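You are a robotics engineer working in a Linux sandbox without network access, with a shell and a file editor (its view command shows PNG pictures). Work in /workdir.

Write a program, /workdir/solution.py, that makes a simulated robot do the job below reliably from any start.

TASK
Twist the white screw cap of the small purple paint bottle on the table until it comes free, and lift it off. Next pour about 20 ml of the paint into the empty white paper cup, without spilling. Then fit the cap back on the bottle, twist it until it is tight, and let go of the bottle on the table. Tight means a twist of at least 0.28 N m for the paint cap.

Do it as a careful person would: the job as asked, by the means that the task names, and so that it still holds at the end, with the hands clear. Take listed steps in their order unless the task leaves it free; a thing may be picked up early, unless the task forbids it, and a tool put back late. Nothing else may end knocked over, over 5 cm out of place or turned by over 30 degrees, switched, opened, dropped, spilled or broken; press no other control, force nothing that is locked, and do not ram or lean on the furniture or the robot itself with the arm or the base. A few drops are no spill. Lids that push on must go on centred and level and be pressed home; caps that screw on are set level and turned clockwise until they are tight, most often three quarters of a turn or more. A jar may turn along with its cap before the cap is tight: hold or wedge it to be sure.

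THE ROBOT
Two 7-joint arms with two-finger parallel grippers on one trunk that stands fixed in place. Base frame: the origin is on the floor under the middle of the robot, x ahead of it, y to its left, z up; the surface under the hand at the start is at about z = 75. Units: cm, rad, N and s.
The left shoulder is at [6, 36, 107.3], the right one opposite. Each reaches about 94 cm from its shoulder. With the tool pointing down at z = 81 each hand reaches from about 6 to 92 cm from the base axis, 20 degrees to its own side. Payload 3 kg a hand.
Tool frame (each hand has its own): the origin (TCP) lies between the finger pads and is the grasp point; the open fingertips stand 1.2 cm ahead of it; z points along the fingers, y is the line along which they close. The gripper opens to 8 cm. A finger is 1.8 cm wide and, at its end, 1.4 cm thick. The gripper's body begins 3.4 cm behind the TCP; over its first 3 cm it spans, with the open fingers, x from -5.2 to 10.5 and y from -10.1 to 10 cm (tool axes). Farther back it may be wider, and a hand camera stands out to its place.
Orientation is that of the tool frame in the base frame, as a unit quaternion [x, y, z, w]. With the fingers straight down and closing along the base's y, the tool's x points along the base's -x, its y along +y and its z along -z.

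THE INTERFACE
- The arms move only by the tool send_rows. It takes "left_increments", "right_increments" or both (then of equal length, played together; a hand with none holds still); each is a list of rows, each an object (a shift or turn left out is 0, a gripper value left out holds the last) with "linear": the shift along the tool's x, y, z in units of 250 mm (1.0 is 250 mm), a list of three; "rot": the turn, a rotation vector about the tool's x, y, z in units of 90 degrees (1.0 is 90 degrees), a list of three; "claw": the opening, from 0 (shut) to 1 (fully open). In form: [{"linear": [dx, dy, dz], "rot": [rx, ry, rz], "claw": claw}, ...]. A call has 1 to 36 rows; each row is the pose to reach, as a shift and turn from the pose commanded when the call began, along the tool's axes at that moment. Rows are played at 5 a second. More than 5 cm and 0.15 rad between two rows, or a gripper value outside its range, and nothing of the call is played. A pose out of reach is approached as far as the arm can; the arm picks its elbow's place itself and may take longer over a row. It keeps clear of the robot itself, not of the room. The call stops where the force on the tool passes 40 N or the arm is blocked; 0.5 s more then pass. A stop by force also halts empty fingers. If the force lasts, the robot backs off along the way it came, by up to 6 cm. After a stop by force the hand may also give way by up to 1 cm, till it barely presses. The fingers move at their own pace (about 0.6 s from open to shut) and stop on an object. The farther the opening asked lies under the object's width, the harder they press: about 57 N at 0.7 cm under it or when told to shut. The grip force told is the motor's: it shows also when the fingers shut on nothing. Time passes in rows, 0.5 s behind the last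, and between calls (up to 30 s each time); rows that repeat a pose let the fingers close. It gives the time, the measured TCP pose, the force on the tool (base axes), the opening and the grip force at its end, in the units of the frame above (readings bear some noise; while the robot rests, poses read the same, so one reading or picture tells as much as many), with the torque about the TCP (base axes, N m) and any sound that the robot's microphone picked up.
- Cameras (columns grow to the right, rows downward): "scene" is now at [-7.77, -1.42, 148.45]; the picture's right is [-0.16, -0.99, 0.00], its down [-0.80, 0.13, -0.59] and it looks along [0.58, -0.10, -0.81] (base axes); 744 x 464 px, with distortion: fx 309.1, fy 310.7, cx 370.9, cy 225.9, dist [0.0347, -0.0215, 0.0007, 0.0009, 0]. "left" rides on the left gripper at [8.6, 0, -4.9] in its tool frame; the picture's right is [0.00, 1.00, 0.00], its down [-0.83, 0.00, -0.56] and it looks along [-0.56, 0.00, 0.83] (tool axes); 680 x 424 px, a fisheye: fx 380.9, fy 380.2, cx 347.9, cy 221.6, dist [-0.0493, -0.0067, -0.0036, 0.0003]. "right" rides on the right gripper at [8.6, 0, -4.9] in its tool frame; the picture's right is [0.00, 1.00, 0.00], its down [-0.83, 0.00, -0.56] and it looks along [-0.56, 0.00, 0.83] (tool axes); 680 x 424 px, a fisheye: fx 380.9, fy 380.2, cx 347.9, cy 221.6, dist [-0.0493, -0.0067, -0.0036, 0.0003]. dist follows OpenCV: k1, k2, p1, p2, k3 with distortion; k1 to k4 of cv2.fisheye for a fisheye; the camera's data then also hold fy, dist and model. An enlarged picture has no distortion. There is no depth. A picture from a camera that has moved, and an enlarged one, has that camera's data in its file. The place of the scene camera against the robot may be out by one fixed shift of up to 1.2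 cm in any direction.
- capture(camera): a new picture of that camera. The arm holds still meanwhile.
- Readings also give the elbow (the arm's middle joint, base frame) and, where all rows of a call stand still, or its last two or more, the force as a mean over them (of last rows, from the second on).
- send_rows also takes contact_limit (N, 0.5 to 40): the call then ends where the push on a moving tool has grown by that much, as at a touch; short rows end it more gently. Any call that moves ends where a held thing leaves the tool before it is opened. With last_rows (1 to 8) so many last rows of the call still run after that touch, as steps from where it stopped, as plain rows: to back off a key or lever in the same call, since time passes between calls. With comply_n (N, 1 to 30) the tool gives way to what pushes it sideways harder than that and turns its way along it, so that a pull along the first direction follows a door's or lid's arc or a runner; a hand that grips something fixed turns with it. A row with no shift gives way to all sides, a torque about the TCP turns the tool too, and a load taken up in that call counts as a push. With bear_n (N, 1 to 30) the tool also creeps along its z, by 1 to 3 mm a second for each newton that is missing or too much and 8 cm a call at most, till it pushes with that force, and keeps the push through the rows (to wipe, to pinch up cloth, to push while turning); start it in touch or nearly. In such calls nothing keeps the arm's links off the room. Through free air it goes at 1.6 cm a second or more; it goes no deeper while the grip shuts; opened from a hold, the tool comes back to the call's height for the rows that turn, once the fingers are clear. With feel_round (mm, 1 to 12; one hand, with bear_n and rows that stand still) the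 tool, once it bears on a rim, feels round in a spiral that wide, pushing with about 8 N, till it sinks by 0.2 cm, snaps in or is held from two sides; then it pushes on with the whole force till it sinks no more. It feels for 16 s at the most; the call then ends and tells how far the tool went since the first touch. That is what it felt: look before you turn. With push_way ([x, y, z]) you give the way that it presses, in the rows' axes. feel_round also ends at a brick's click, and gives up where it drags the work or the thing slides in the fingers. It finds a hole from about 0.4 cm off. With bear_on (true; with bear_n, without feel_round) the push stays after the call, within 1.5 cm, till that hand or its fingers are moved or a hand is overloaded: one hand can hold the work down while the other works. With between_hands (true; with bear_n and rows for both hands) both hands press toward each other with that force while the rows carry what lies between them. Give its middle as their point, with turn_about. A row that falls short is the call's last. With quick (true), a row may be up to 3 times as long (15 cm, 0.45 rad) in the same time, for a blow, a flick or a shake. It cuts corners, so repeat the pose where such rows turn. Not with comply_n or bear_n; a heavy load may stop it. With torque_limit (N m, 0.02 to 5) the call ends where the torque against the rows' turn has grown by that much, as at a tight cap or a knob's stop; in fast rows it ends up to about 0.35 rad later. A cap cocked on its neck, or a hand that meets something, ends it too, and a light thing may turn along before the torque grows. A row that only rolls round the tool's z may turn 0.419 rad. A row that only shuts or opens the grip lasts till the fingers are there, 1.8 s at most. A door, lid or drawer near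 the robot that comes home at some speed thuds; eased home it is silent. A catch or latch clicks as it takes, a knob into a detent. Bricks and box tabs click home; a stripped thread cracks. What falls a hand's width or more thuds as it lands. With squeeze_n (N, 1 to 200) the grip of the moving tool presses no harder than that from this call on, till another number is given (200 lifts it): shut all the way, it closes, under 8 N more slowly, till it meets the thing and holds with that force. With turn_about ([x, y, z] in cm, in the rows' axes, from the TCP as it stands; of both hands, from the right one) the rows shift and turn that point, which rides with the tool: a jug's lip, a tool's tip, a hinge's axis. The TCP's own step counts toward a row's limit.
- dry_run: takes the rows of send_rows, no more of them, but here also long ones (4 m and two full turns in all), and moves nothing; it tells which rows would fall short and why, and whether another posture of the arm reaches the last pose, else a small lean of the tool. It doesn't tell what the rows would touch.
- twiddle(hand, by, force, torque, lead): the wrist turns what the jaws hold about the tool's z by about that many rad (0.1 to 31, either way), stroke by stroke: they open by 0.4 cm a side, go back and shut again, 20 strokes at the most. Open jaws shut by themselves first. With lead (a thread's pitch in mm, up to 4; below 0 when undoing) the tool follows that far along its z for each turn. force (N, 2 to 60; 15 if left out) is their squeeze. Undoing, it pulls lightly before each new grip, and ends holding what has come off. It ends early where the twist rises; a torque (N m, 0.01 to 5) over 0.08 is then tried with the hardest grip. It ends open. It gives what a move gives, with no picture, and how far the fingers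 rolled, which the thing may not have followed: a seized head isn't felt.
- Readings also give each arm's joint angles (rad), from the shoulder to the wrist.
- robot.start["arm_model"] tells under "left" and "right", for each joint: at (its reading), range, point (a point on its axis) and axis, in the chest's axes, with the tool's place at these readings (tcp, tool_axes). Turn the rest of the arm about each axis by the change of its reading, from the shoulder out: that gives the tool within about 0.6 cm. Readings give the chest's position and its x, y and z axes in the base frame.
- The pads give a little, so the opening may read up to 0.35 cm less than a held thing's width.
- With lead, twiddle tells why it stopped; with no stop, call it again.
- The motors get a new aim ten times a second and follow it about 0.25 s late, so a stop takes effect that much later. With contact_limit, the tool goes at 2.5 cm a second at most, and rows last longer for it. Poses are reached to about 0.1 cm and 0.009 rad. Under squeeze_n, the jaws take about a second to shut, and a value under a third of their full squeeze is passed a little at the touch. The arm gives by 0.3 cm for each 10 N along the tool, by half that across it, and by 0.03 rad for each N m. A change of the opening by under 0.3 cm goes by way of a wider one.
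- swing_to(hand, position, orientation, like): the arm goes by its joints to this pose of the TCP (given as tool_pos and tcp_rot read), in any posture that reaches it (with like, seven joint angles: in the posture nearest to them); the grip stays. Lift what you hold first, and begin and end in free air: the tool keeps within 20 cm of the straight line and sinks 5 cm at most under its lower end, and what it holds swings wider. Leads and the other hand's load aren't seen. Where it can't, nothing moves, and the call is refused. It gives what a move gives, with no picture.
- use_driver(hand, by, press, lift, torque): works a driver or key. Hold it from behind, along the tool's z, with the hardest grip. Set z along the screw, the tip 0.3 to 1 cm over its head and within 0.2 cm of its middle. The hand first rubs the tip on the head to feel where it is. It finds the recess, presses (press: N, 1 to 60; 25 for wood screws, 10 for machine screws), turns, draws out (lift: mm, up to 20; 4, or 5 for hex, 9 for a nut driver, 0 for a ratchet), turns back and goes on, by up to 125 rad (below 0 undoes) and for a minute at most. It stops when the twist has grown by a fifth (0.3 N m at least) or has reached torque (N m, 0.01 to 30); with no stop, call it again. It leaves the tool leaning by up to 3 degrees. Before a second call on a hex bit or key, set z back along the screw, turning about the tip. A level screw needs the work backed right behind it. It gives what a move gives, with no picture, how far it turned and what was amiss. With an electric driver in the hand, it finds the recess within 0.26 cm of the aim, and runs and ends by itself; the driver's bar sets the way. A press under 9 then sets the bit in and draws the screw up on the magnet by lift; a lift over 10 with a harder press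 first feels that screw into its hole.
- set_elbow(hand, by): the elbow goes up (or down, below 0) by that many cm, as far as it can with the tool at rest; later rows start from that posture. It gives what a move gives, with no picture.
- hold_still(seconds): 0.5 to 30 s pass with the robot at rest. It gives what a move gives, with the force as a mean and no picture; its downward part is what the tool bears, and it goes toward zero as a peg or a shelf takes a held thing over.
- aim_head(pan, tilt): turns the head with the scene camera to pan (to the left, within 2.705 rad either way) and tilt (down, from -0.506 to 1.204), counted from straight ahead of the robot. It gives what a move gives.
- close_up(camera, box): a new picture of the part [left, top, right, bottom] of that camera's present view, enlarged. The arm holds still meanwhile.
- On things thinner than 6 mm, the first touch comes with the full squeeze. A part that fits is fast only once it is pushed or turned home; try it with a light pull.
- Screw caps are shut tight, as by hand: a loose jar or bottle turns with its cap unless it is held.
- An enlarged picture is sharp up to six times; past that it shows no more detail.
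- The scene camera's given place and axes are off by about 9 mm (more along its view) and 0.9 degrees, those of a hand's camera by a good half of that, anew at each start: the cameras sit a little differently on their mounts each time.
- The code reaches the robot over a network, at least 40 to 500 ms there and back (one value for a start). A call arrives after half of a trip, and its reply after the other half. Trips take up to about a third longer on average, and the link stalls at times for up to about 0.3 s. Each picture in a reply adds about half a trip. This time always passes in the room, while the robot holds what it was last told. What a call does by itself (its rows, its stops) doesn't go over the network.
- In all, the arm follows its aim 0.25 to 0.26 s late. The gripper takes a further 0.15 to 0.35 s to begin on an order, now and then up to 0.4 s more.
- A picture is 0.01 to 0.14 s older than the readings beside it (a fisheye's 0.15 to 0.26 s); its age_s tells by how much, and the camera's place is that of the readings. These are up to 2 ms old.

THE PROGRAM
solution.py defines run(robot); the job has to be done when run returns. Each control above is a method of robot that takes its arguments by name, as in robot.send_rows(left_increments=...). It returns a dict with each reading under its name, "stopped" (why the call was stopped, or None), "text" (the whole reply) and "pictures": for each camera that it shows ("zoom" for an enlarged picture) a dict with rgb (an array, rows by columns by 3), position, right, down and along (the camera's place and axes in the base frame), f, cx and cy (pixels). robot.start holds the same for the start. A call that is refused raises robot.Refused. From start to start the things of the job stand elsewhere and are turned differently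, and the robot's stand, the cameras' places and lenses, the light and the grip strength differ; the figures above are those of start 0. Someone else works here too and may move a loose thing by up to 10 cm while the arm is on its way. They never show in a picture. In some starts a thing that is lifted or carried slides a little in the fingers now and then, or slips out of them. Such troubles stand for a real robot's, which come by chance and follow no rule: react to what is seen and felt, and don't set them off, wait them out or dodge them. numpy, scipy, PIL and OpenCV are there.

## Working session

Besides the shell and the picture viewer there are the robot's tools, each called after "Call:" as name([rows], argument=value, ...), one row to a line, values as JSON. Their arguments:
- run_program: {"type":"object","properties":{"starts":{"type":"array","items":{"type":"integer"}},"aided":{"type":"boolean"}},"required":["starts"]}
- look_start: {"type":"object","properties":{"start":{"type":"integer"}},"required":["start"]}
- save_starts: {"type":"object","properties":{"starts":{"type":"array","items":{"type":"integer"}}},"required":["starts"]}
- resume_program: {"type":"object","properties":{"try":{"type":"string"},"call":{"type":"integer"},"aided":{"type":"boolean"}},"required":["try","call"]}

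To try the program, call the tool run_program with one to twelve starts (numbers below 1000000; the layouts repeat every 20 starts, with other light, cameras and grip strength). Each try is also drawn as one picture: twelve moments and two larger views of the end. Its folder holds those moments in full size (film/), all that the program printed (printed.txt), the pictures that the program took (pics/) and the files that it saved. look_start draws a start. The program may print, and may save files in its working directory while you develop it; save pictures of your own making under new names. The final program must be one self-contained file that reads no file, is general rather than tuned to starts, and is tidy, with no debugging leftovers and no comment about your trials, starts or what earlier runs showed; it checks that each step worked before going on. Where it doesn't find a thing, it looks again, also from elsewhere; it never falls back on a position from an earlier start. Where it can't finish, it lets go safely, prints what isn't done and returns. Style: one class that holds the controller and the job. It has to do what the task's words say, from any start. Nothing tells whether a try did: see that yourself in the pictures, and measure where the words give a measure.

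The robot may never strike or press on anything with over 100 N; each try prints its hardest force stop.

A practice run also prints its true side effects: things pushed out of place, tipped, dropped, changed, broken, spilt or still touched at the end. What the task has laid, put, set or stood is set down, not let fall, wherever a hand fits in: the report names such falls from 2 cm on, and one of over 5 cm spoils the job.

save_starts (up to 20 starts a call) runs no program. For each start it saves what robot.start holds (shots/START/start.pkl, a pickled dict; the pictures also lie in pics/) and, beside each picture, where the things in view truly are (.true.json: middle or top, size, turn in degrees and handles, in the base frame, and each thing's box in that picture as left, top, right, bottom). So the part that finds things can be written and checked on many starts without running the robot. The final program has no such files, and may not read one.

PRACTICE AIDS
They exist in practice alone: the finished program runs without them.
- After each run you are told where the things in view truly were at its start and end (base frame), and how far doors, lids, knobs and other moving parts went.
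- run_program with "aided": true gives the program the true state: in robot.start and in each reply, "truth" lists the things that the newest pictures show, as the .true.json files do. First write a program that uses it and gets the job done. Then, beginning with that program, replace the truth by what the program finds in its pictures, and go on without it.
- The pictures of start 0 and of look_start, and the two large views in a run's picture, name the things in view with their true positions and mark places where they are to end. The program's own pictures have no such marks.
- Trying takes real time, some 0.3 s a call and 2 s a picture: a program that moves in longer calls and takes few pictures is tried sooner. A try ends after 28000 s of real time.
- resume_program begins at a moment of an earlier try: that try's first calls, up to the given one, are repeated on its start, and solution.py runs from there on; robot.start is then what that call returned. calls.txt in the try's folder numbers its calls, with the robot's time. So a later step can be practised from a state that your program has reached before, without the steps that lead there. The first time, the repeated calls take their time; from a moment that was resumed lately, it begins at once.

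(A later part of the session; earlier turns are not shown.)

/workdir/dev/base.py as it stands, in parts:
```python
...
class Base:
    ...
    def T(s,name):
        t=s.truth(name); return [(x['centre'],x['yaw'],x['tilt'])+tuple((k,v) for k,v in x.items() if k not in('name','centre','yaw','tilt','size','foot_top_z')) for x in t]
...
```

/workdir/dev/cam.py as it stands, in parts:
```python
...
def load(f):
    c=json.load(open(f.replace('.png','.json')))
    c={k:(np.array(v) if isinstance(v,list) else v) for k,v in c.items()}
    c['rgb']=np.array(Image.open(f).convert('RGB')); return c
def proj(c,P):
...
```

```bash
cd /workdir && cat dev/cam.py dev/mont.py dev/kin.py; nproc; free -g; python3 -c "import cv2, scipy, numpy; print(cv2.__version__, scipy.__version__, numpy.__version__)"
```

```text
import numpy as np, json, cv2
from PIL import Image
def load(f):
    c=json.load(open(f.replace('.png','.json')))
    c={k:(np.array(v) if isinstance(v,list) else v) for k,v in c.items()}
    c['rgb']=np.array(Image.open(f).convert('RGB')); return c
def proj(c,P):
    d=np.asarray(P,float)-c['position']; x,y,z=d@c['right'],d@c['down'],d@c['along']
    m=c.get('model')
    if m=='fisheye':
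        r=np.hypot(x,y)+1e-9; t=np.arctan2(r,z); k=c['dist']; t=t*(1+k[0]*t**2+k[1]*t**4+k[2]*t**6+k[3]*t**8); a,b=x*t/r,y*t/r
    else:
        a,b=x/z,y/z
        if m=='radial':
            k1,k2,p1,p2,k3=c['dist']; r2=a*a+b*b; g=1+k1*r2+k2*r2**2+k3*r2**3
            a,b=a*g+2*p1*a*b+p2*(r2+2*a*a),b*g+p1*(r2+2*b*b)+2*p2*a*b
    return np.stack([c['cx']+c['f']*a,c['cy']+c.get('fy',c['f'])*b],-1)
def circ(c,r,n=72):
    t=np.linspace(0,2*np.pi,n,endpoint=False); return np.asarray(c)+r*np.stack([np.cos(t),np.sin(t),0*t],1)
def dots(im,uv,col,sc=1):
    for u,v in uv: cv2.circle(im,(int(round((u+.5)*sc-.5)),int(round((v+.5)*sc-.5))),1,col,-1)
import sys
from PIL import Image
out=sys.argv[1]; cols=int(sys.argv[2]); sc=float(sys.argv[3]); fs=sys.argv[4:]
ims=[Image.open(f).convert('RGB') for f in fs]
ims=[i.resize((int(i.width*sc),int(i.height*sc)),Image.LANCZOS) for i in ims]
w=max(i.width for i in ims); h=max(i.height for i in ims)
M=Image.new('RGB',(w*cols,h*((len(ims)+cols-1)//cols)))
for k,i in enumerate(ims): M.paste(i,(w*(k%cols),h*(k//cols)))
M.save(out)
import numpy as np, pickle
from scipy.spatial.transform import Rotation as Rot
from base import *
D=pickle.load(open('/workdir/shots/0/start.pkl','rb')); AM=D['arm_model']; CH=np.array([0,0,107.31])
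def rod(a,t):
    K=np.array([[0,-a[2],a[1]],[a[2],0,-a[0]],[-a[1],a[0],0]]); return np.eye(3)+np.sin(t)*K+(1-np.cos(t))*K@K
class Arm:
    def __init__(s,h):
        m=AM[h]; s.at=np.array(m['at']); s.rng=np.array(m['range']); s.pt=np.array(m['point'])+CH
        s.ax=np.array([unit(a) for a in m['axis']]); s.tcp=np.array(m['tcp'])+CH; s.R=np.array(m['tool_axes']).T
    def fk(s,q):
        R=np.eye(3); t=np.zeros(3); P=[];A=[]
        for i in range(7):
            P.append(R@s.pt[i]+t); A.append(R@s.ax[i])
            Ri=rod(s.ax[i],q[i]-s.at[i]); t=t+R@(s.pt[i]-Ri@s.pt[i]); R=R@Ri
        return R@s.tcp+t,R@s.R,np.array(P),np.array(A)
    def ik(s,p,R,q,it=60,k=0.1):
        q=np.array(q,float); mid=s.rng.mean(1); half=(s.rng[:,1]-s.rng[:,0])/2
        for n in range(it):
            p0,R0,P,A=s.fk(q)
            e=np.r_[(p-p0)/30,Rot.from_matrix(R@R0.T).as_rotvec()]
            J=np.vstack([np.cross(A,p0-P).T/30,A.T])
            Ji=J.T@np.linalg.inv(J@J.T+1e-3*np.eye(6))
            g=-((q-mid)/half)**5*k*(n<it-8)
            dq=Ji@e+(np.eye(7)-Ji@J)@g
            dq*=min(1,.3/(abs(dq).max()+1e-9))
            q=np.clip(q+dq,s.rng[:,0],s.rng[:,1])
        return q,np.linalg.norm(e),np.minimum(q-s.rng[:,0],s.rng[:,1]-q)
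    def path(s,q,p,R,n=15):
        p0,R0,_,_=s.fk(q); w=Rot.from_matrix(R0.T@R).as_rotvec(); E=0; M=9
        for k in range(1,n+1):
            q,e,m=s.ik(p0+(p-p0)*k/n,R0@rv(w*k/n),q,it=16,k=.5); E=max(E,e); M=min(M,m.min())
        return q,E,M
HS=np.array([[0,y,z,3.0] for y in (-7.5,-4,0,4,7.5) for z in (-6.2,-9)]+[[0,0,z,5] for z in (-13,-17,-21,-24.5)]+[[8.6,0,-5.7,2.8],[5,0,-8,1.5],[-3.5,0,-6.5,2.7],[0,2.4,0,1.4],[0,-2.4,0,1.4],[0,3,-2,1.5],[0,-3,-2,1.5]])
def spheres(arm,q):
    p,R,P,A=arm.fk(q); S=[np.r_[p+R@h[:3],h[3]] for h in HS]
    S+=[np.r_[P[5]+(P[3]-P[5])*k,6.5+2.5*k] for k in (0,.25,.5,.75,1)]
    return np.array(S)
def gap(S,T): return (np.linalg.norm(S[:,None,:3]-T[None,:,:3],axis=2)-S[:,None,3]-T[None,:,3]).min()
def pp(C,psi,phi,deg):
    a=np.radians(psi); hd=np.array([np.cos(a),np.sin(a),0]); t=np.radians(deg)
    R=rv(np.cross([0,0,1],hd)*t)@frame(hd,[0,0,-1])@rv([np.radians(phi),0,0])
    return C+hd*.4+[0,0,3.]-(R@[-4.8,0,0])+[0,0,1.1],R
2
               total        used        free      shared  buff/cache   available
Mem:               3           0           3           0           0           3
Swap:              0           0           0
4.12.0 1.16.1 2.3.5
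```

```bash
cd /workdir && cat > dev/slide.py <<'E'
import json,sys,numpy as np
from scipy.spatial.transform import Rotation as Rot
np.set_printoptions(precision=2,suppress=True,linewidth=160)
for d in sys.argv[1:]:
    print(d); last=None
    for m in json.load(open(d+'/meta.json')):
        if m['label']==last: continue
        last=m['label']; o=''
        for t in m['truth']:
            if t['name']=='paper cup': continue
            h='right' if t['name']=='paint cap' else 'left'
            for h in (['right'] if t['name']=='paint cap' else ['right','left']):
                R=Rot.from_quat(m[h+'_tcp_rot']).as_matrix(); q=R.T@(np.array(t['centre'])-m[h+'_tool_pos'])
                if np.linalg.norm(q)<6: o+=f" {t['name'][6:]}@{h[0]} {q} t{t['tilt']}"
        print('  ',m['label'],m['right_width'],m['left_width'],o)
E
python3 dev/slide.py runs/007_start16 runs/007_start17; cat runs/007_start16/meta.json | head -c 1500
```

```text
runs/007_start16
   scene 7.99 8.0 
   far 7.99 8.0 
   near1 7.99 8.0  cap@r [ 0.08 -0.11  5.78] t0
   near2 7.99 8.0  cap@r [0.07 0.11 5.61] t0
   near3 5.61 8.0  cap@r [0.04 0.01 3.19] t0
   gripped 2.6 8.0  bottle@r [0.04 0.   4.6 ] t0 cap@r [ 0.05 -0.01  0.6 ] t0
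   pre1 2.6 8.0  bottle@r [ 0.01 -0.03  4.58] t0 cap@r [ 0.03 -0.05  0.58] t0
   lifted 2.6 8.0  bottle@r [ 0.01 -0.03  4.58] t0 cap@r [ 0.03 -0.05  0.58] t0
   pre2 2.6 8.0  bottle@r [ 0.04 -0.02  4.57] t0 bottle@l [-0.35  0.01  3.27] t0 cap@r [ 0.05 -0.04  0.57] t0
   held 2.6 3.15  bottle@r [0.05 0.02 4.65] t0 bottle@l [-0.3  -0.02 -0.09] t0 cap@r [0.06 0.02 0.65] t0
   mouth0 2.6 3.16  bottle@l [-0.33  0.01 -0.  ] t0 cap@r [0.08 0.01 0.58] t0
   open 2.6 3.16  bottle@l [-0.33  0.01 -0.  ] t0 cap@r [0.08 0.01 0.58] t0
   cup 2.6 3.16  bottle@l [-0.34  0.    0.01] t0 cap@r [0.04 0.02 0.54] t40
   empty 2.6 3.16  bottle@l [-0.34  0.    0.01] t0 cap@r [0.04 0.02 0.54] t40
   t50 2.6 3.16  bottle@l [-0.34 -0.07  0.02] t49 cap@r [-0.03  0.01  0.62] t40
   pour 2.6 3.16  bottle@l [-0.34 -0.02 -0.01] t88 cap@r [-0.01  0.01  0.61] t40
   back 2.6 3.15  bottle@l [-0.34  0.   -0.11] t53 cap@r [-0.01  0.    0.6 ] t40
   final 2.6 3.13  bottle@l [-0.36  0.04 -0.07] t1 cap@r [0.08 0.01 0.64] t40
   mouth1 2.6 3.11  bottle@l [-0.34 -0.02  0.03] t0 cap@r [-0.01 -0.    0.58] t0
   back 2.6 3.11  bottle@l [-0.34 -0.02  0.03] t0 cap@r [-0.01 -0.    0.58] t0
   mouth2 2.6 3.11  bottle@l [-0.34 -0.01 -0.  ] t0 cap@r [ 0.13 -0.03  0.54] t0
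   set 2.6 3.11  bottle@r [-0.1   0.11  5.75] t0 bottle@l [-0.34 -0.07 -0.  ] t0 cap@r [0.08 0.   0.65] t0
   tight 2.6 3.12  bottle@r [-0.02  0.05  4.64] t0 bottle@l [-0.35  0.02 -0.04] t0 cap@r [ 0.07 -0.01  0.64] t0
   lifted2 2.6 7.98  bottle@r [-0.01  0.04  4.62] t0 cap@r [-0.01  0.02  0.62] t0
   end 5.58 7.98 
runs/007_start17
   scene 8.01 8.0 
   far 8.01 8.0 
   near1 8.01 8.0  cap@r [-0.02  0.22  5.56] t0
   near2 8.01 8.0  cap@r [-0.01  0.05  5.64] t0
   near3 5.58 8.0  cap@r [ 0.07 -0.05  3.1 ] t0
   gripped 2.57 8.0  bottle@r [0.01 0.01 4.57] t0 cap@r [-0.01  0.    0.57] t0
   pre1 2.57 8.0  bottle@r [-0.02 -0.02  4.59] t1 cap@r [ 0.02 -0.02  0.59] t1
   lifted 2.57 8.0  bottle@r [-0.02 -0.02  4.59] t1 cap@r [ 0.02 -0.02  0.59] t1
   pre2 2.57 8.0  bottle@r [-0.02 -0.02  4.58] t1 bottle@l [-0.41 -0.09  3.59] t1 cap@r [ 0.03 -0.02  0.58] t1
   held 2.57 3.18  bottle@r [-0.04  0.03  4.6 ] t1 bottle@l [-0.47  0.04 -0.04] t1 cap@r [ 0.05 -0.04  0.6 ] t1
   mouth0 2.57 3.12  bottle@l [-0.5   0.01  0.05] t1 cap@r [ 0.01 -0.02  0.58] t1
   open 2.57 3.12  bottle@l [-0.5   0.01  0.05] t1 cap@r [ 0.01 -0.02  0.58] t1
   ab 0.0 3.12  bottle@l [-0.47 -0.02  0.01] t1
[{"label": "scene", "n": 3, "clock": 4.6, "left_tool_pos": [46.06, 40.11, 107.9], "left_tcp_rot": [0.0, 1.0, -0.001, 0.0], "left_width": 8.0, "right_tool_pos": [46.02, -40.12, 107.98], "right_tcp_rot": [0.0, 1.0, 0.0, 0.0], "right_width": 7.99, "truth": [{"name": "paint bottle", "centre": [64.5, -22.6, 79.4], "size": [3.4, 3.4, 8.8], "yaw": -153.0, "tilt": 0, "foot_top_z": [75.0, 83.8]}, {"name": "paper cup", "centre": [83.6, -8.2, 78.8], "size": [6.1, 6.1, 7.1], "yaw": 104.0, "tilt": 0, "foot_top_z": [75.3, 82.4]}, {"name": "paint cap", "centre": [64.5, -22.6, 83.4], "size": [2.7, 2.7, 1.5], "yaw": -153.0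, "tilt": 0, "foot_top_z": [82.6, 84.1]}, {"name": "paper cup", "centre": [70.0, -41.5, 78.6], "size": [6.1, 6.1, 7.1], "yaw": -90.0, "tilt": 0, "foot_top_z": [75.0, 82.1]}]}, {"label": "far", "n": 5, "clock": 7.9, "left_tool_pos": [46.07, 40.1, 107.88], "left_tcp_rot": [0.0, 1.0, 0.0, 0.0], "left_width": 8.0, "right_tool_pos": [64.6, -22.6, 99.82], "right_tcp_rot": [-0.283, 0.959, 0.001, 0.001], "right_width": 7.99, "truth": [{"name": "paint bottle", "centre": [64.5, -22.6, 79.4], "size": [3.4, 3.4, 8.8], "yaw": -153.0, "tilt": 0, "foot_top_z": [75.0, 83.8]}, {"name": "paper cup", "centre": [83.6, -8.2, 78.8], "size": [6.1, 6.1, 7.1], "yaw": 104.0, "tilt": 0, "foot_top_z": [75.3, 82.4]}, {"name": "paint cap", "centre": [64.5, -22.6, 83.4], "size": [2.7, 2.7, 1.5], "yaw": -153.0, "tilt": 0, "foot_top_z": [82.6, 84.1]}, {"name": "paper cup", "centre": [70.0, -41.5, 78.6], "si
```

```bash
cd /workdir && ls runs/007_start16/pics | grep png | tr '\n' ' '; python3 -c "
import json
print([m['label'] for m in json.load(open('runs/007_start16/meta.json'))])"; cd runs/007_start16/pics; python3 /workdir/dev/mont.py /workdir/dev/m0.png 3 0.75 $(ls *.png | grep -v ^000 | head -15)
```

```text
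000_left.png 000_right.png 000_scene.png 003_zoom.png 006_right.png 008_right.png 011_right.png 013_right.png 019_right.png 026_left.png 027_right.png 029_left.png 033_left.png 038_right.png 039_left.png 045_right.png 046_zoom.png 049_zoom.png 050_left.png 052_zoom.png 055_zoom.png 057_zoom.png 059_zoom.png 061_zoom.png 064_zoom.png 066_zoom.png 069_zoom.png 074_zoom.png 080_right.png 081_left.png 085_right.png 088_right.png 098_right.png 101_right.png 107_right.png ['scene', 'far', 'near1', 'near2', 'near3', 'gripped', 'pre1', 'lifted', 'pre2', 'held', 'mouth0', 'open', 'cup', 'empty', 't50', 't50', 'pour', 'pour', 'pour', 'pour', 'pour', 'back', 'back', 'back', 'final', 'mouth1', 'back', 'mouth2', 'set', 'tight', 'lifted2', 'end']
```

View /workdir/dev/m0.png

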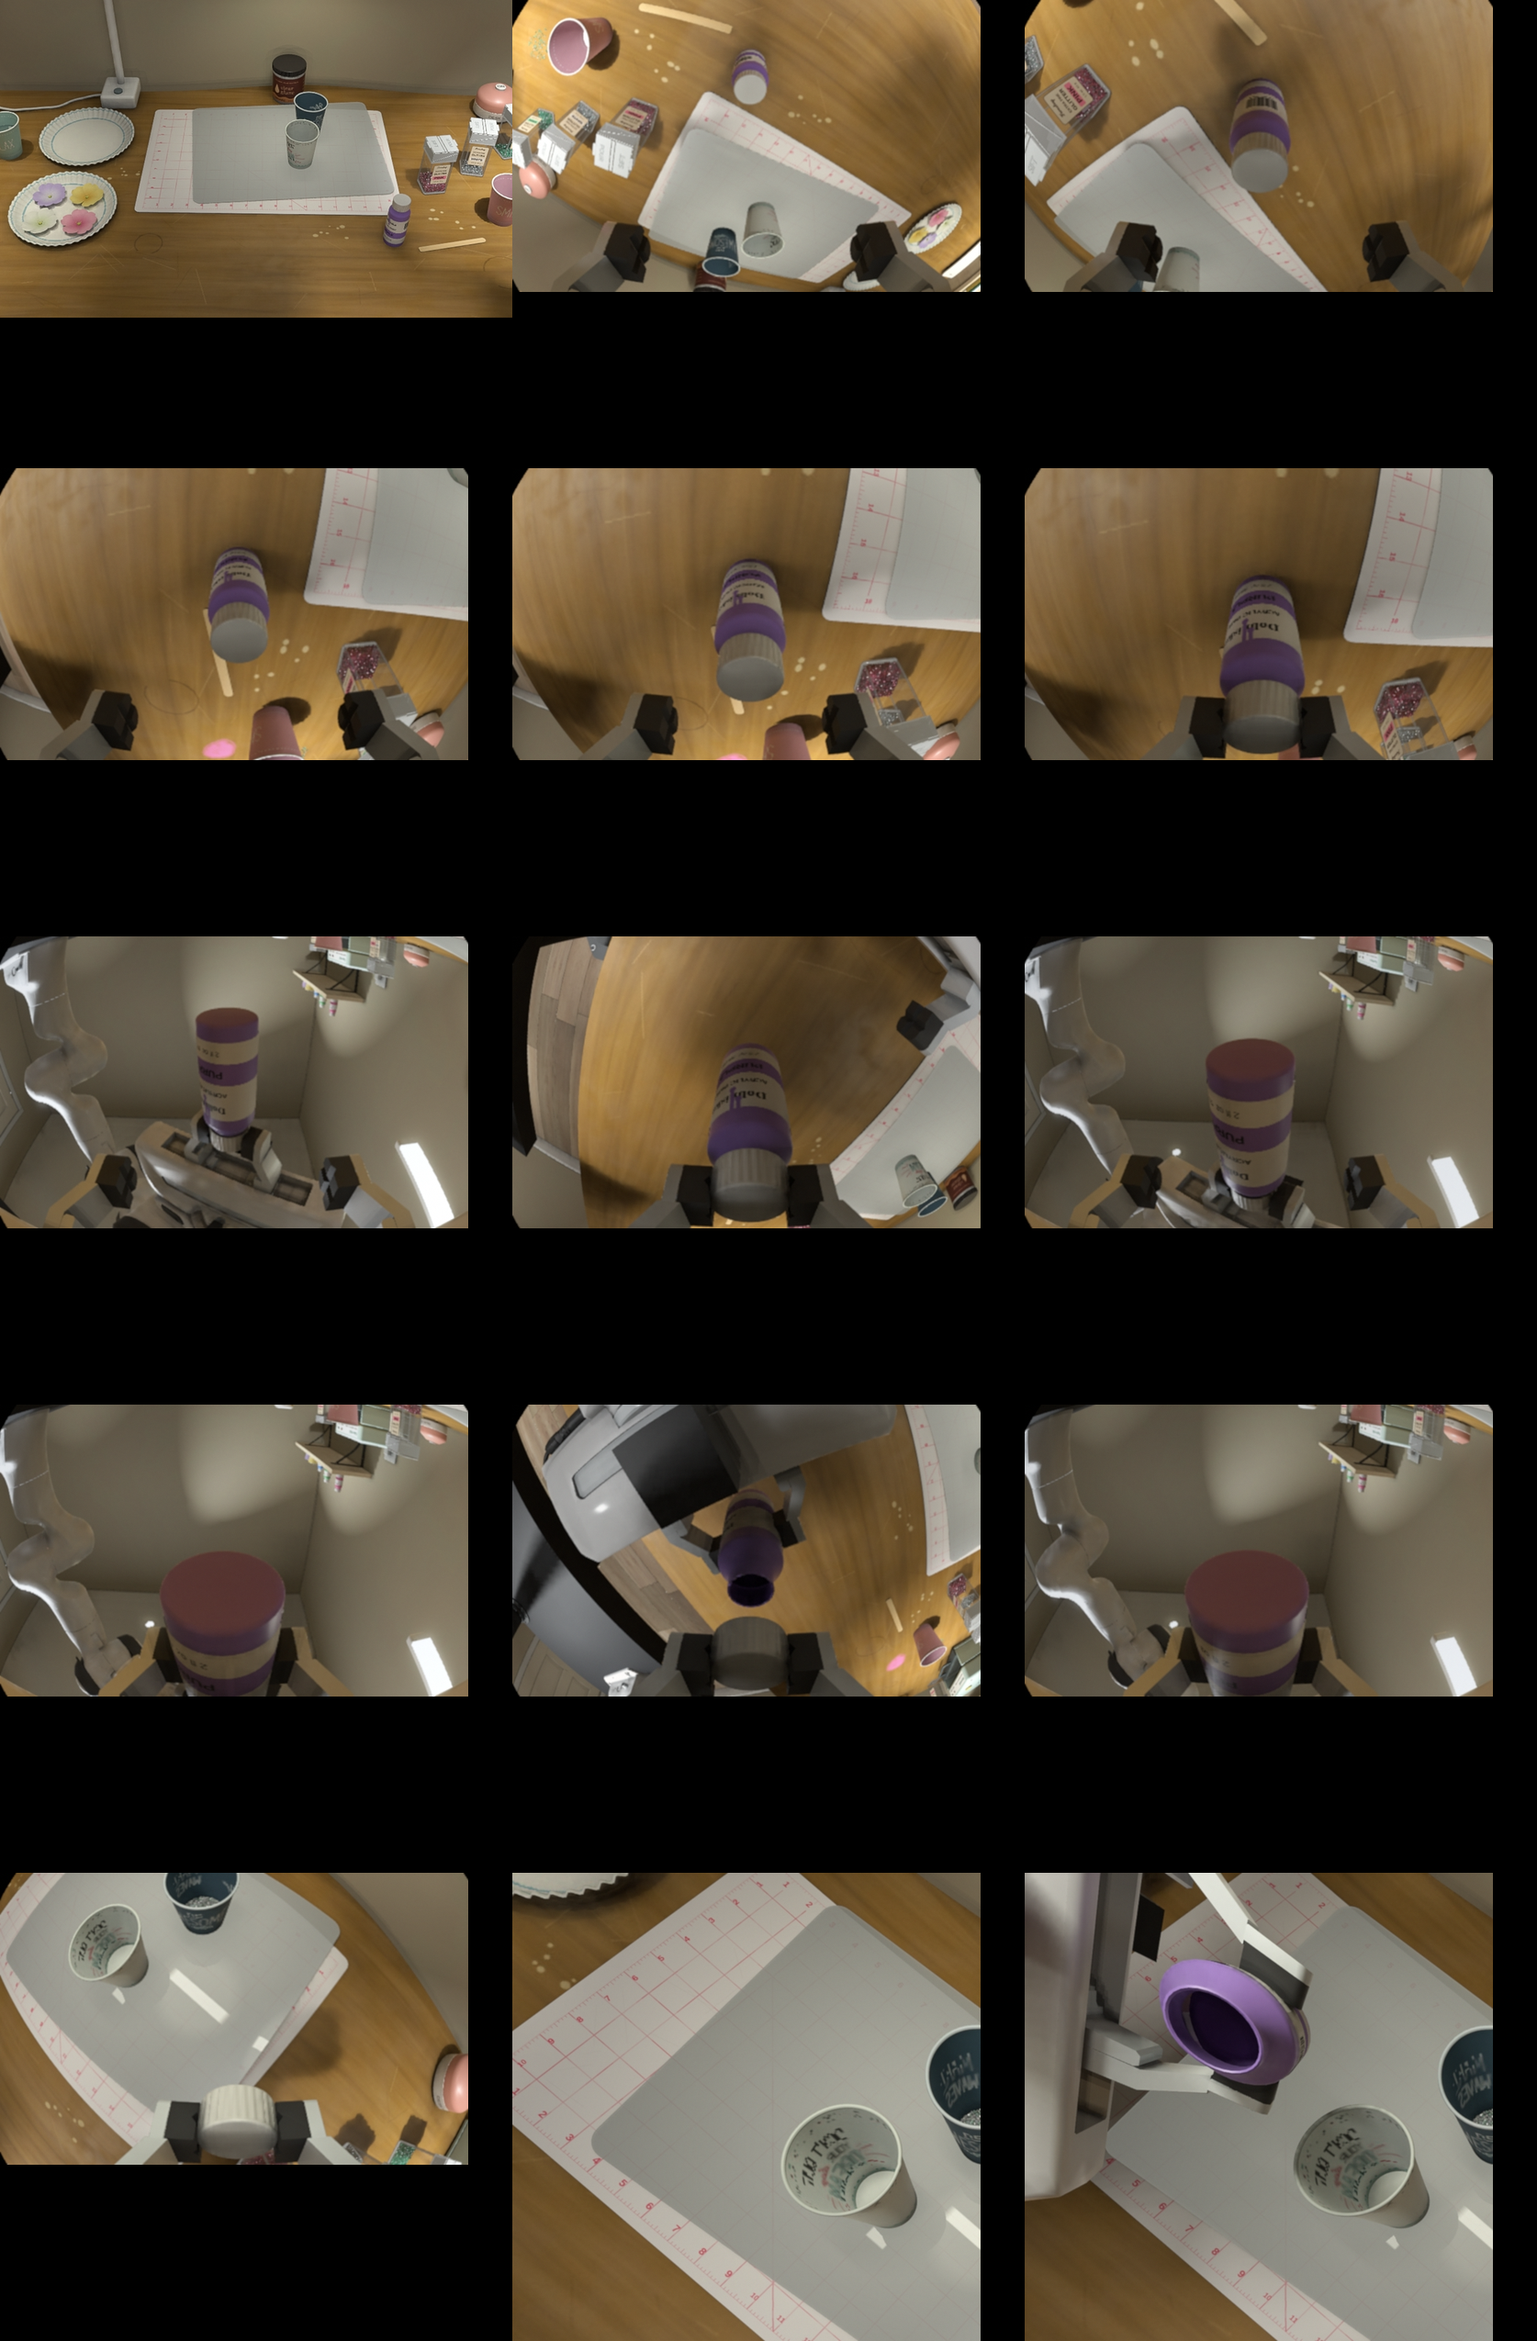

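```bash
cd /workdir/runs/007_start16/pics; python3 - <<'E'
from PIL import Image
import glob
fs=sorted(glob.glob('*.png'))[3+15:]
ims=[Image.open(f).convert('RGB') for f in fs]
ims=[i.crop((200,200,680,560)) if i.height>500 else i.resize((480,300)) for i in ims]
M=Image.new('RGB',(480*4,360*5))
for k,i in enumerate(ims): M.paste(i,(480*(k%4),360*(k//4)))
M.resize((1600,1500),Image.LANCZOS).save('/workdir/dev/m0.png')
E
```

```text
(no output)
```

View /workdir/dev/m0.png

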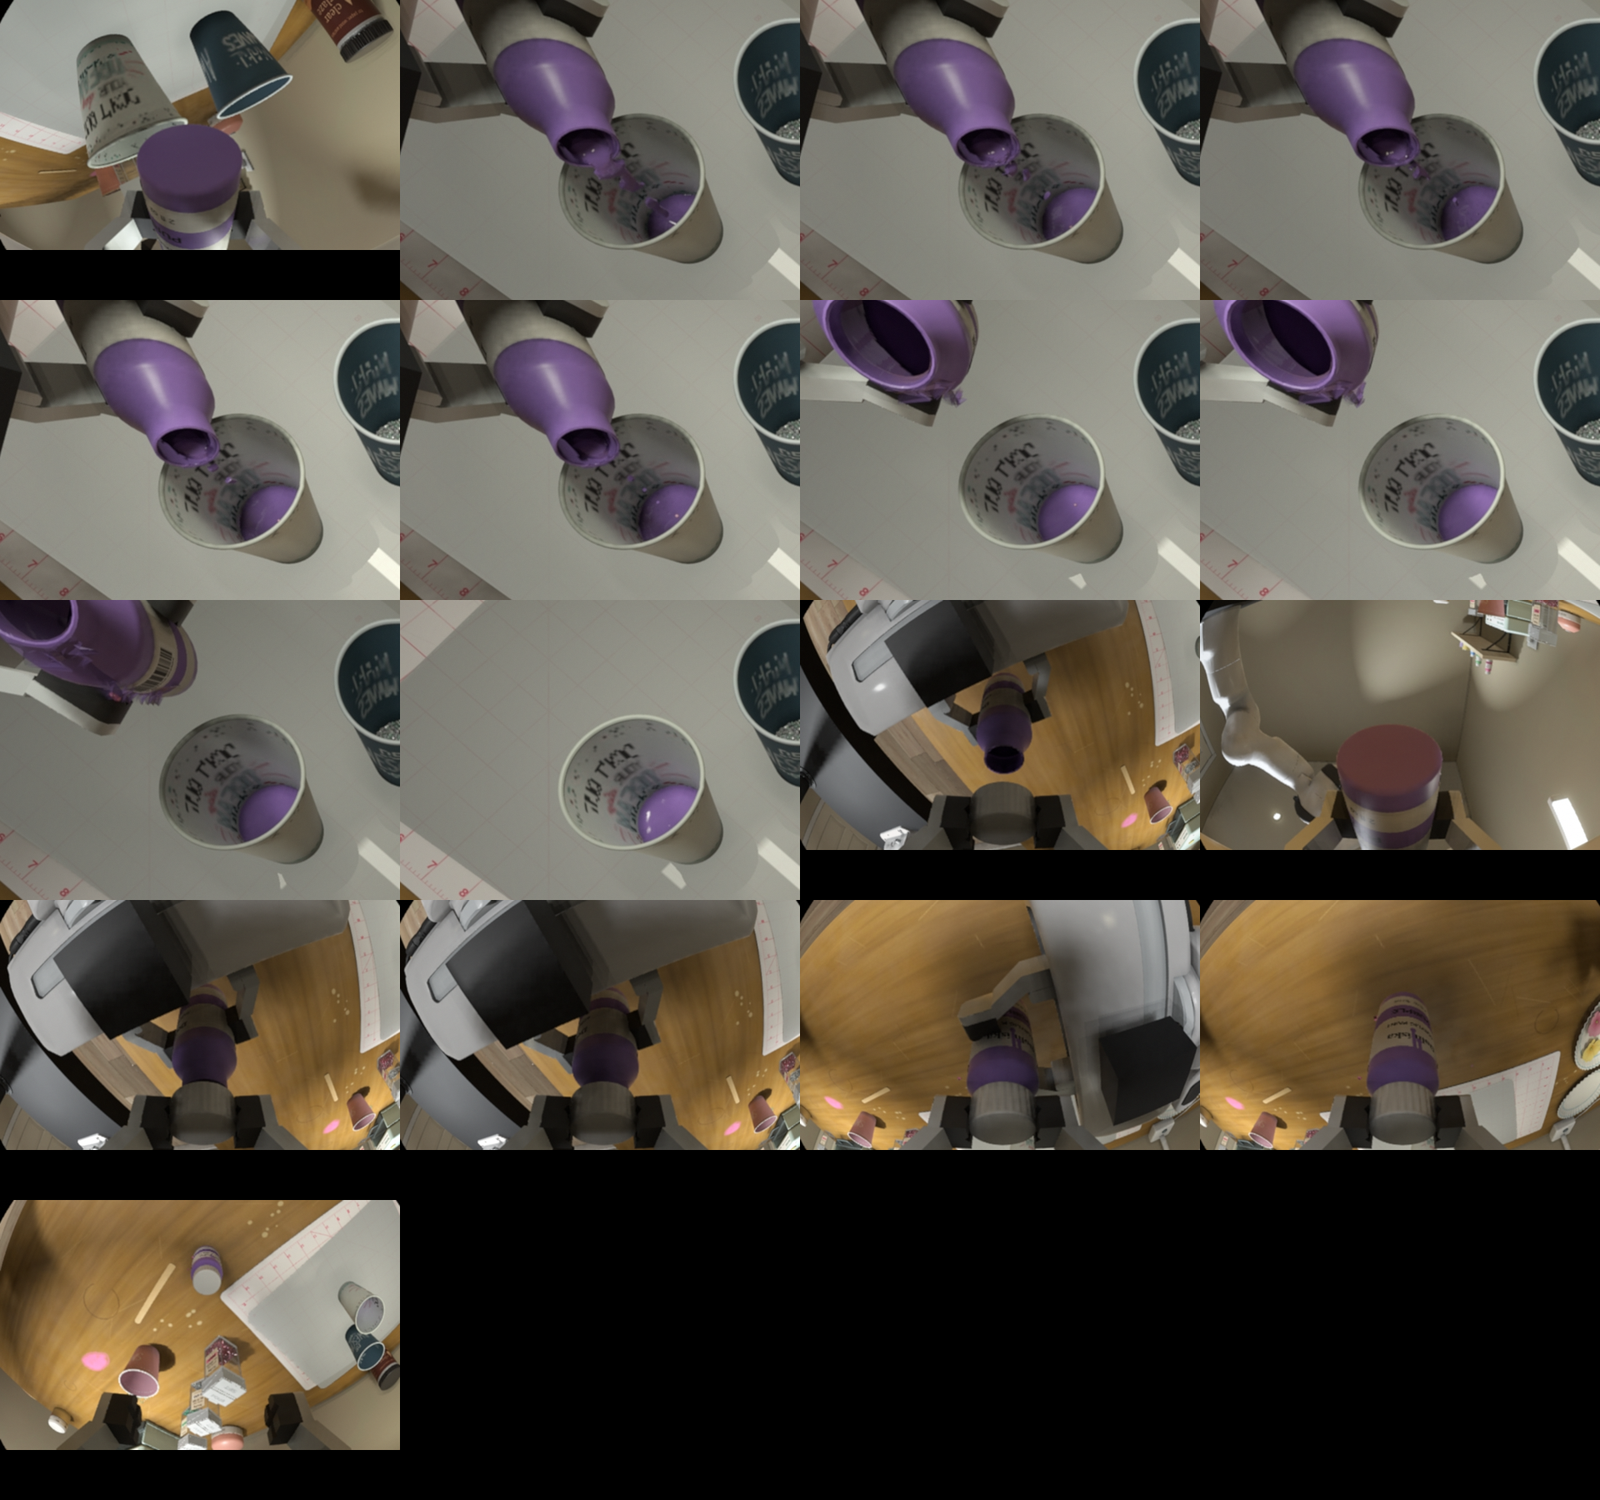

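```bash
cd /workdir/runs/007_start17; ls . film; tail -c 5500 printed.txt | head -c 2500; tail -12 calls.txt | cut -c1-250; cd pics; python3 /workdir/dev/mont.py /workdir/dev/m0.png 3 0.8 $(ls *.png | tail -3)
```

```text
.:
calls.txt
film
film.png
meta.json
pics
printed.txt
solution.py
times.txt

film:
00_0s.png
01_8s.png
02_15s.png
03_15s.png
04_21s.png
05_29s.png
06_35s.png
07_40s.png
08_46s.png
09_46s.png
10_49s.png
11_49s.png
[50.0, 0.0, 88.7], 83.0, 1)] [([50.0, 0.0, 92.7], 83.0, 1)] 8.0 2.57
move 25 left [50.04 -0.03 88.28] -> [50.08, -0.04, 88.24] None t 33.5 q [0.461, 0.548, -0.106, 2.257, 1.936, 1.501, -2.812] F [0.9, 0.8, -0.4]
grip 26 left 0 3.18 68.6 None F [-1.1, -0.6, -0.4] [0.2, 0.2, -0.2]
pic 27 held [([50.1, 0.0, 88.7], 83.0, 1)] [([50.0, 0.0, 92.7], 83.0, 1)] 3.18 2.57
roll 28 -5.36 None [50.13, 0.03, 93.81] q7 -3.512 T -0.01 0.03 F [-0.1, -0.3, 0.0] w 2.57 3.12 [([50.1, -0.1, 88.7], 88.0, 1)] [([50.1, 0.0, 93.2], 30.0, 0)] []
move 29 right [50.13  0.03 95.31] -> [50.09, -0.08, 95.2] None t 41.9 q [0.295, 0.227, 0.396, 2.124, -0.11, 0.813, -3.52] F [-0.2, 0.4, 0.0]
[([50.1, -0.1, 88.7], 88.0, 1)] [([50.1, -0.1, 94.6], 30.0, 0)]
move 30 right [50.13  0.03 97.31] -> [50.11, -0.02, 97.38] None t 42.7 q [0.291, 0.19, 0.403, 2.11, -0.096, 0.853, -3.52] F [-0.2, -0.1, 0.1]
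pic 31 mouth0 [([50.1, -0.1, 88.7], 88.0, 1)] [([50.1, 0.0, 96.8], 30.0, 1)] 3.12 2.57
pic 32 open [([50.1, -0.1, 88.7], 88.0, 1)] [([50.1, 0.0, 96.8], 30.0, 1)] 3.12 2.57
move 33 right [ 50.13 -11.97  98.31] -> [50.16, -11.85, 98.41] None t 44.8 q [-1.164, 0.154, 1.676, 2.327, -0.206, 0.846, -3.623] F [-0.3, 0.5, 0.3]
move 34 left [50.  25.5 96. ] -> [50.07, 3.13, 89.28] stopped in row 4 (right hand): the held thing left the tool; the commanded pose is now the measured one t 46.0 q [0.445, 0.508, -0.159, 2.302, 1.885, 1.543, -2.801] F [0.0, 0.7, 0.0]
ABORT stopped in row 4 (right hand): the held thing left the tool; the commanded pose is now the measured one clock: 46.0
left_tool_pos: [50.07, 3.13, 89.28]
left_tcp_rot: [0.501, 0.498, -0.5, 0.501]
left_contact_force: [0.0, 0.7, 0.0]
left_ft_torque: [0.0, 0.02, 0.0]
left_width: 3.12
left_grip_force: 67.8
left_joint angles: [0.445, 0.508, -0.159, 2.302, 1.885, 1.543, -2.801]
right_tool_pos: [50.13, -11.69, 98.4]
right_tcp_rot: [0.841, 0.541, -0.002, 0.002]
right_contact_force: [-0.6, 2.1, 0.5]
right_ft_torque: [-0.13, -0.02, -0.01]
right_width: 0.0
right_grip_force: 48.1
right_joint angles: [-1.155, 0.154, 1.669, 2.325, -0.206, 0.846, -3.632]
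left joints allow a turn about the tool's z of: [0.873, -4.887]
stopped in row 4 (right hand): the held thing left the tool; the commanded pose is now the measured one
pic 36 ab [([50.0, 3.0, 89.7], 88.0, 1)] [([50.3, -12.6, 75.7], 38.0, 0)] 3.12 0.0
pic 37 ab [([50.0, 3.0, 89.7], 88.0, 1)] [([50.3, -12.6, 75.7], 38.0, 0)] 3.12 0.0
pic 38 ab [([50.0, 3.0, 89.7], 88.0, 1)] [([50.3, -12.6, 75.7], 38.0, 0)] 3.12 0.0
 27 34.9 s capture
28 40.1 s send_rows
29 41.9 s send_rows
30 42.7 s send_rows
31 42.7 s capture
32 42.9 s capture
33 44.8 s send_rows
34 46.0 s send_rows
35 48.5 s hold_still
36 48.6 s capture
37 48.7 s capture
38 48.8 s capture
```

View /workdir/dev/m0.png

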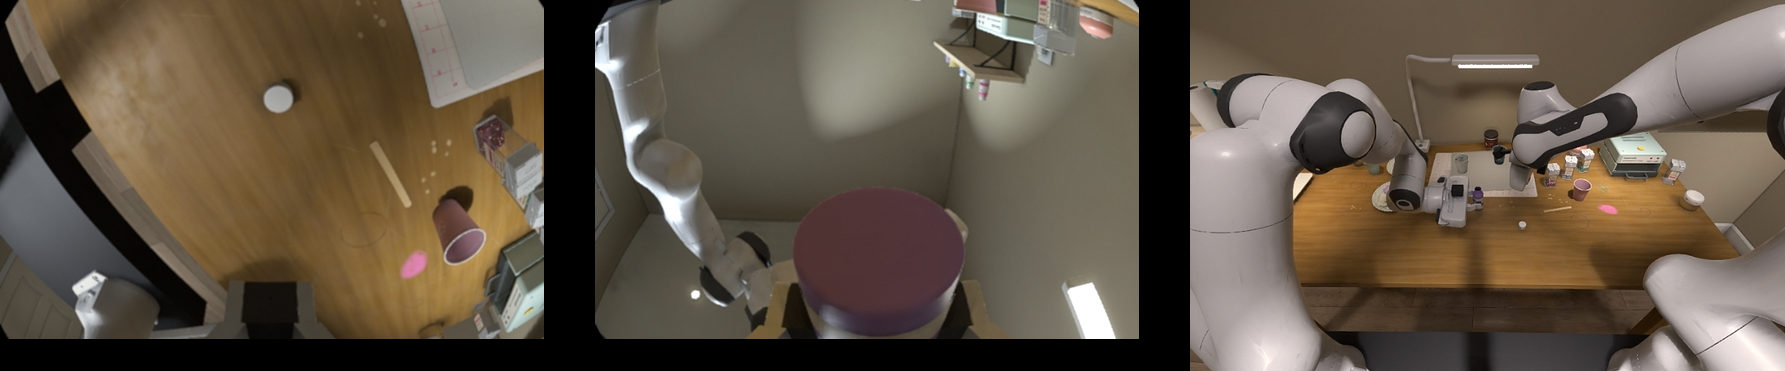

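```bash
cd /workdir && cat runs/007_start16/pics/008_right.json; echo; cat > dev/c1.py <<'E'
import sys,json,glob,numpy as np,cv2,time
from cam import *
from scipy.optimize import least_squares
from scipy.spatial.transform import Rotation as Rot
np.set_printoptions(precision=3,suppress=True,linewidth=160)
def run(d):
    meta=json.load(open(d+'/meta.json')); fs=[f for f in sorted(glob.glob(d+'/pics/*.png')) if '/000_' not in f]
    out={}
    for m,f in zip(meta,fs):
        c=load(f); c['meta']=m; c['file']=f; out.setdefault(m['label'],[]).append(c)
    return out
def rays(c,uv):
    K=np.array([[c['f'],0,c['cx']],[0,c['fy'],c['cy']],[0,0,1]])
    a=(uv-[c['cx'],c['cy']])/[c['f'],c['fy']]; td=np.linalg.norm(a,axis=1); t=td.copy(); k=c['dist']
    for _ in range(8): t=td/(1+k[0]*t**2+k[1]*t**4+k[2]*t**6+k[3]*t**8)
    return np.c_[a*(np.sin(t)/td)[:,None],np.cos(t)]
def ortho(c,ctr,half=30,s=12):
    g=np.arange(-half*s,half*s)/s; X,Y=np.meshgrid(g+ctr[0],g+ctr[1]); P=np.stack([X,Y,0*X+75],-1)
    uv=proj(c,P).astype(np.float32)
    im=cv2.remap(c['rgb'],uv,None,cv2.INTER_LINEAR)
    return im,uv
if __name__=='__main__':
  for d in sys.argv[1:]:
    R=run(d); V=[R[k][0] for k in('far','near1','near2','cup','end') if k in R]
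    t0=time.time()
    sift=cv2.SIFT_create(1500,contrastThreshold=.01); F=[]; ims=[]
    for c in V:
        im,uv=ortho(c,[65,-5]); ims.append(im)
        g=cv2.cvtColor(im,cv2.COLOR_RGB2GRAY); mask=cv2.erode((g>8).astype(np.uint8),np.ones((9,9)))
        k,de=sift.detectAndCompute(g,mask); p=np.array([x.pt for x in k]); P=np.c_[p/12-30+[65,-5],np.full(len(p),75)]
        F.append((P,de))
    M=[]
    for i in range(len(V)):
        for j in range(i):
            m=cv2.BFMatcher(crossCheck=True).match(F[i][1],F[j][1]); a=F[i][0][[x.queryIdx for x in m]]; b=F[j][0][[x.trainIdx for x in m]]
            ok=np.linalg.norm(a-b,axis=1)<2.5; M.append((i,j,a[ok],b[ok]))
    A=[np.array([c['right'],c['down'],c['along']]).T for c in V]
    def ray(i,P,x):
        d=P-V[i]['position']; d/=np.linalg.norm(d,axis=1)[:,None]
        return V[i]['position']+A[i]@x[:3], d@(A[i]@Rot.from_rotvec(x[3:]).as_matrix()@A[i].T).T
    def res(x):
        o=[]
        for i,j,a,b in M:
            if len(a)==0: continue
            p,u=ray(i,a,x); q,v=ray(j,b,x); n=np.cross(u,v); o.append(n@(p-q)/np.linalg.norm(n,axis=1)/.05)
        return np.concatenate(o+[x/[.4,.4,.5,.01,.01,.01]])
    r=least_squares(res,np.zeros(6),loss='soft_l1',x_scale=[1,1,1,.02,.02,.02]); r=least_squares(res,r.x,loss='cauchy',x_scale=[1,1,1,.02,.02,.02])
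    sd=np.sqrt(np.diag(np.linalg.inv(r.jac.T@r.jac)))
    zs=[]
    for i,j,a,b in M:
        if len(a)==0: continue
        p,u=ray(i,a,r.x); q,v=ray(j,b,r.x); n=np.cross(u,v); t=(np.cross(q-p,v)*n).sum(1)/(n*n).sum(1); zs+=list(p[2]+t*u[:,2])
    print(d,[len(m[2]) for m in M],r.x[:3],np.degrees(r.x[3:]),'sd',sd[:3],np.degrees(sd[3:]),'med',np.median(abs(r.fun))*.05,'z',np.percentile(zs,[20,50,80]),time.time()-t0)
    Image.fromarray(np.hstack(ims[:3])).save('/workdir/dev/v.png')
E
cd dev && python3 c1.py ../runs/007_start{4,8,11,17,19,16}
```

```text
{"position": [60.59, -30.19, 94.0], "right": [-0.8899, 0.456, 0.0014], "down": [0.3787, 0.7375, 0.5592], "along": [0.254, 0.4982, -0.8291], "f": 380.9, "cx": 347.9, "cy": 221.6, "fy": 380.2, "dist": [-0.0493, -0.0067, -0.0036, 0.0003], "model": "fisheye", "age_s": 0.192}
../runs/007_start4 [86, 80, 76, 12, 5, 30, 105, 44, 122, 40] [-0.718 -3.668  4.519] [-0.038  3.54  -5.216] sd [0.083 0.305 0.455] [0.048 0.292 0.455] med 0.0704657317178868 z [68.907 69.223 69.539] 0.7738091945648193
../runs/007_start8 [111, 65, 69, 12, 6, 1, 120, 82, 94, 23] [-0.304 -0.485  0.993] [0.443 0.019 0.685] sd [0.017 0.081 0.121] [0.033 0.04  0.049] med 0.04816429428281456 z [73.9   74.129 74.72 ] 0.5495836734771729
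../runs/007_start11 [71, 36, 35, 57, 32, 37, 108, 47, 115, 63] [ 0.388  0.422 -0.795] [-0.224 -0.805  2.085] sd [0.019 0.031 0.048] [0.043 0.055 0.085] med 0.06737921080616673 z [75.859 76.138 76.576] 0.6070435047149658
../runs/007_start17 [25, 27, 22] [ 0.221 -0.031  0.007] [0.387 0.223 0.14 ] sd [0.103 0.269 0.389] [0.172 0.364 0.535] med 0.02364609429811202 z [75.304 75.397 75.579] 0.22901344299316406
../runs/007_start19 [34, 41, 59, 17, 1, 19] [ 0.261 -0.021 -0.063] [ 0.41  -0.024 -0.257] sd [0.065 0.185 0.263] [0.067 0.235 0.348] med 0.03060061845783278 z [74.562 74.682 74.786] 0.37692952156066895
../runs/007_start16 [95, 37, 34, 40, 42, 10, 97, 72, 63, 56] [0.093 0.426 0.884] [-0.184  0.308  0.056] sd [0.015 0.031 0.034] [0.036 0.036 0.036] med 0.03045919104829883 z [74.723 74.891 75.379] 0.5273182392120361
```

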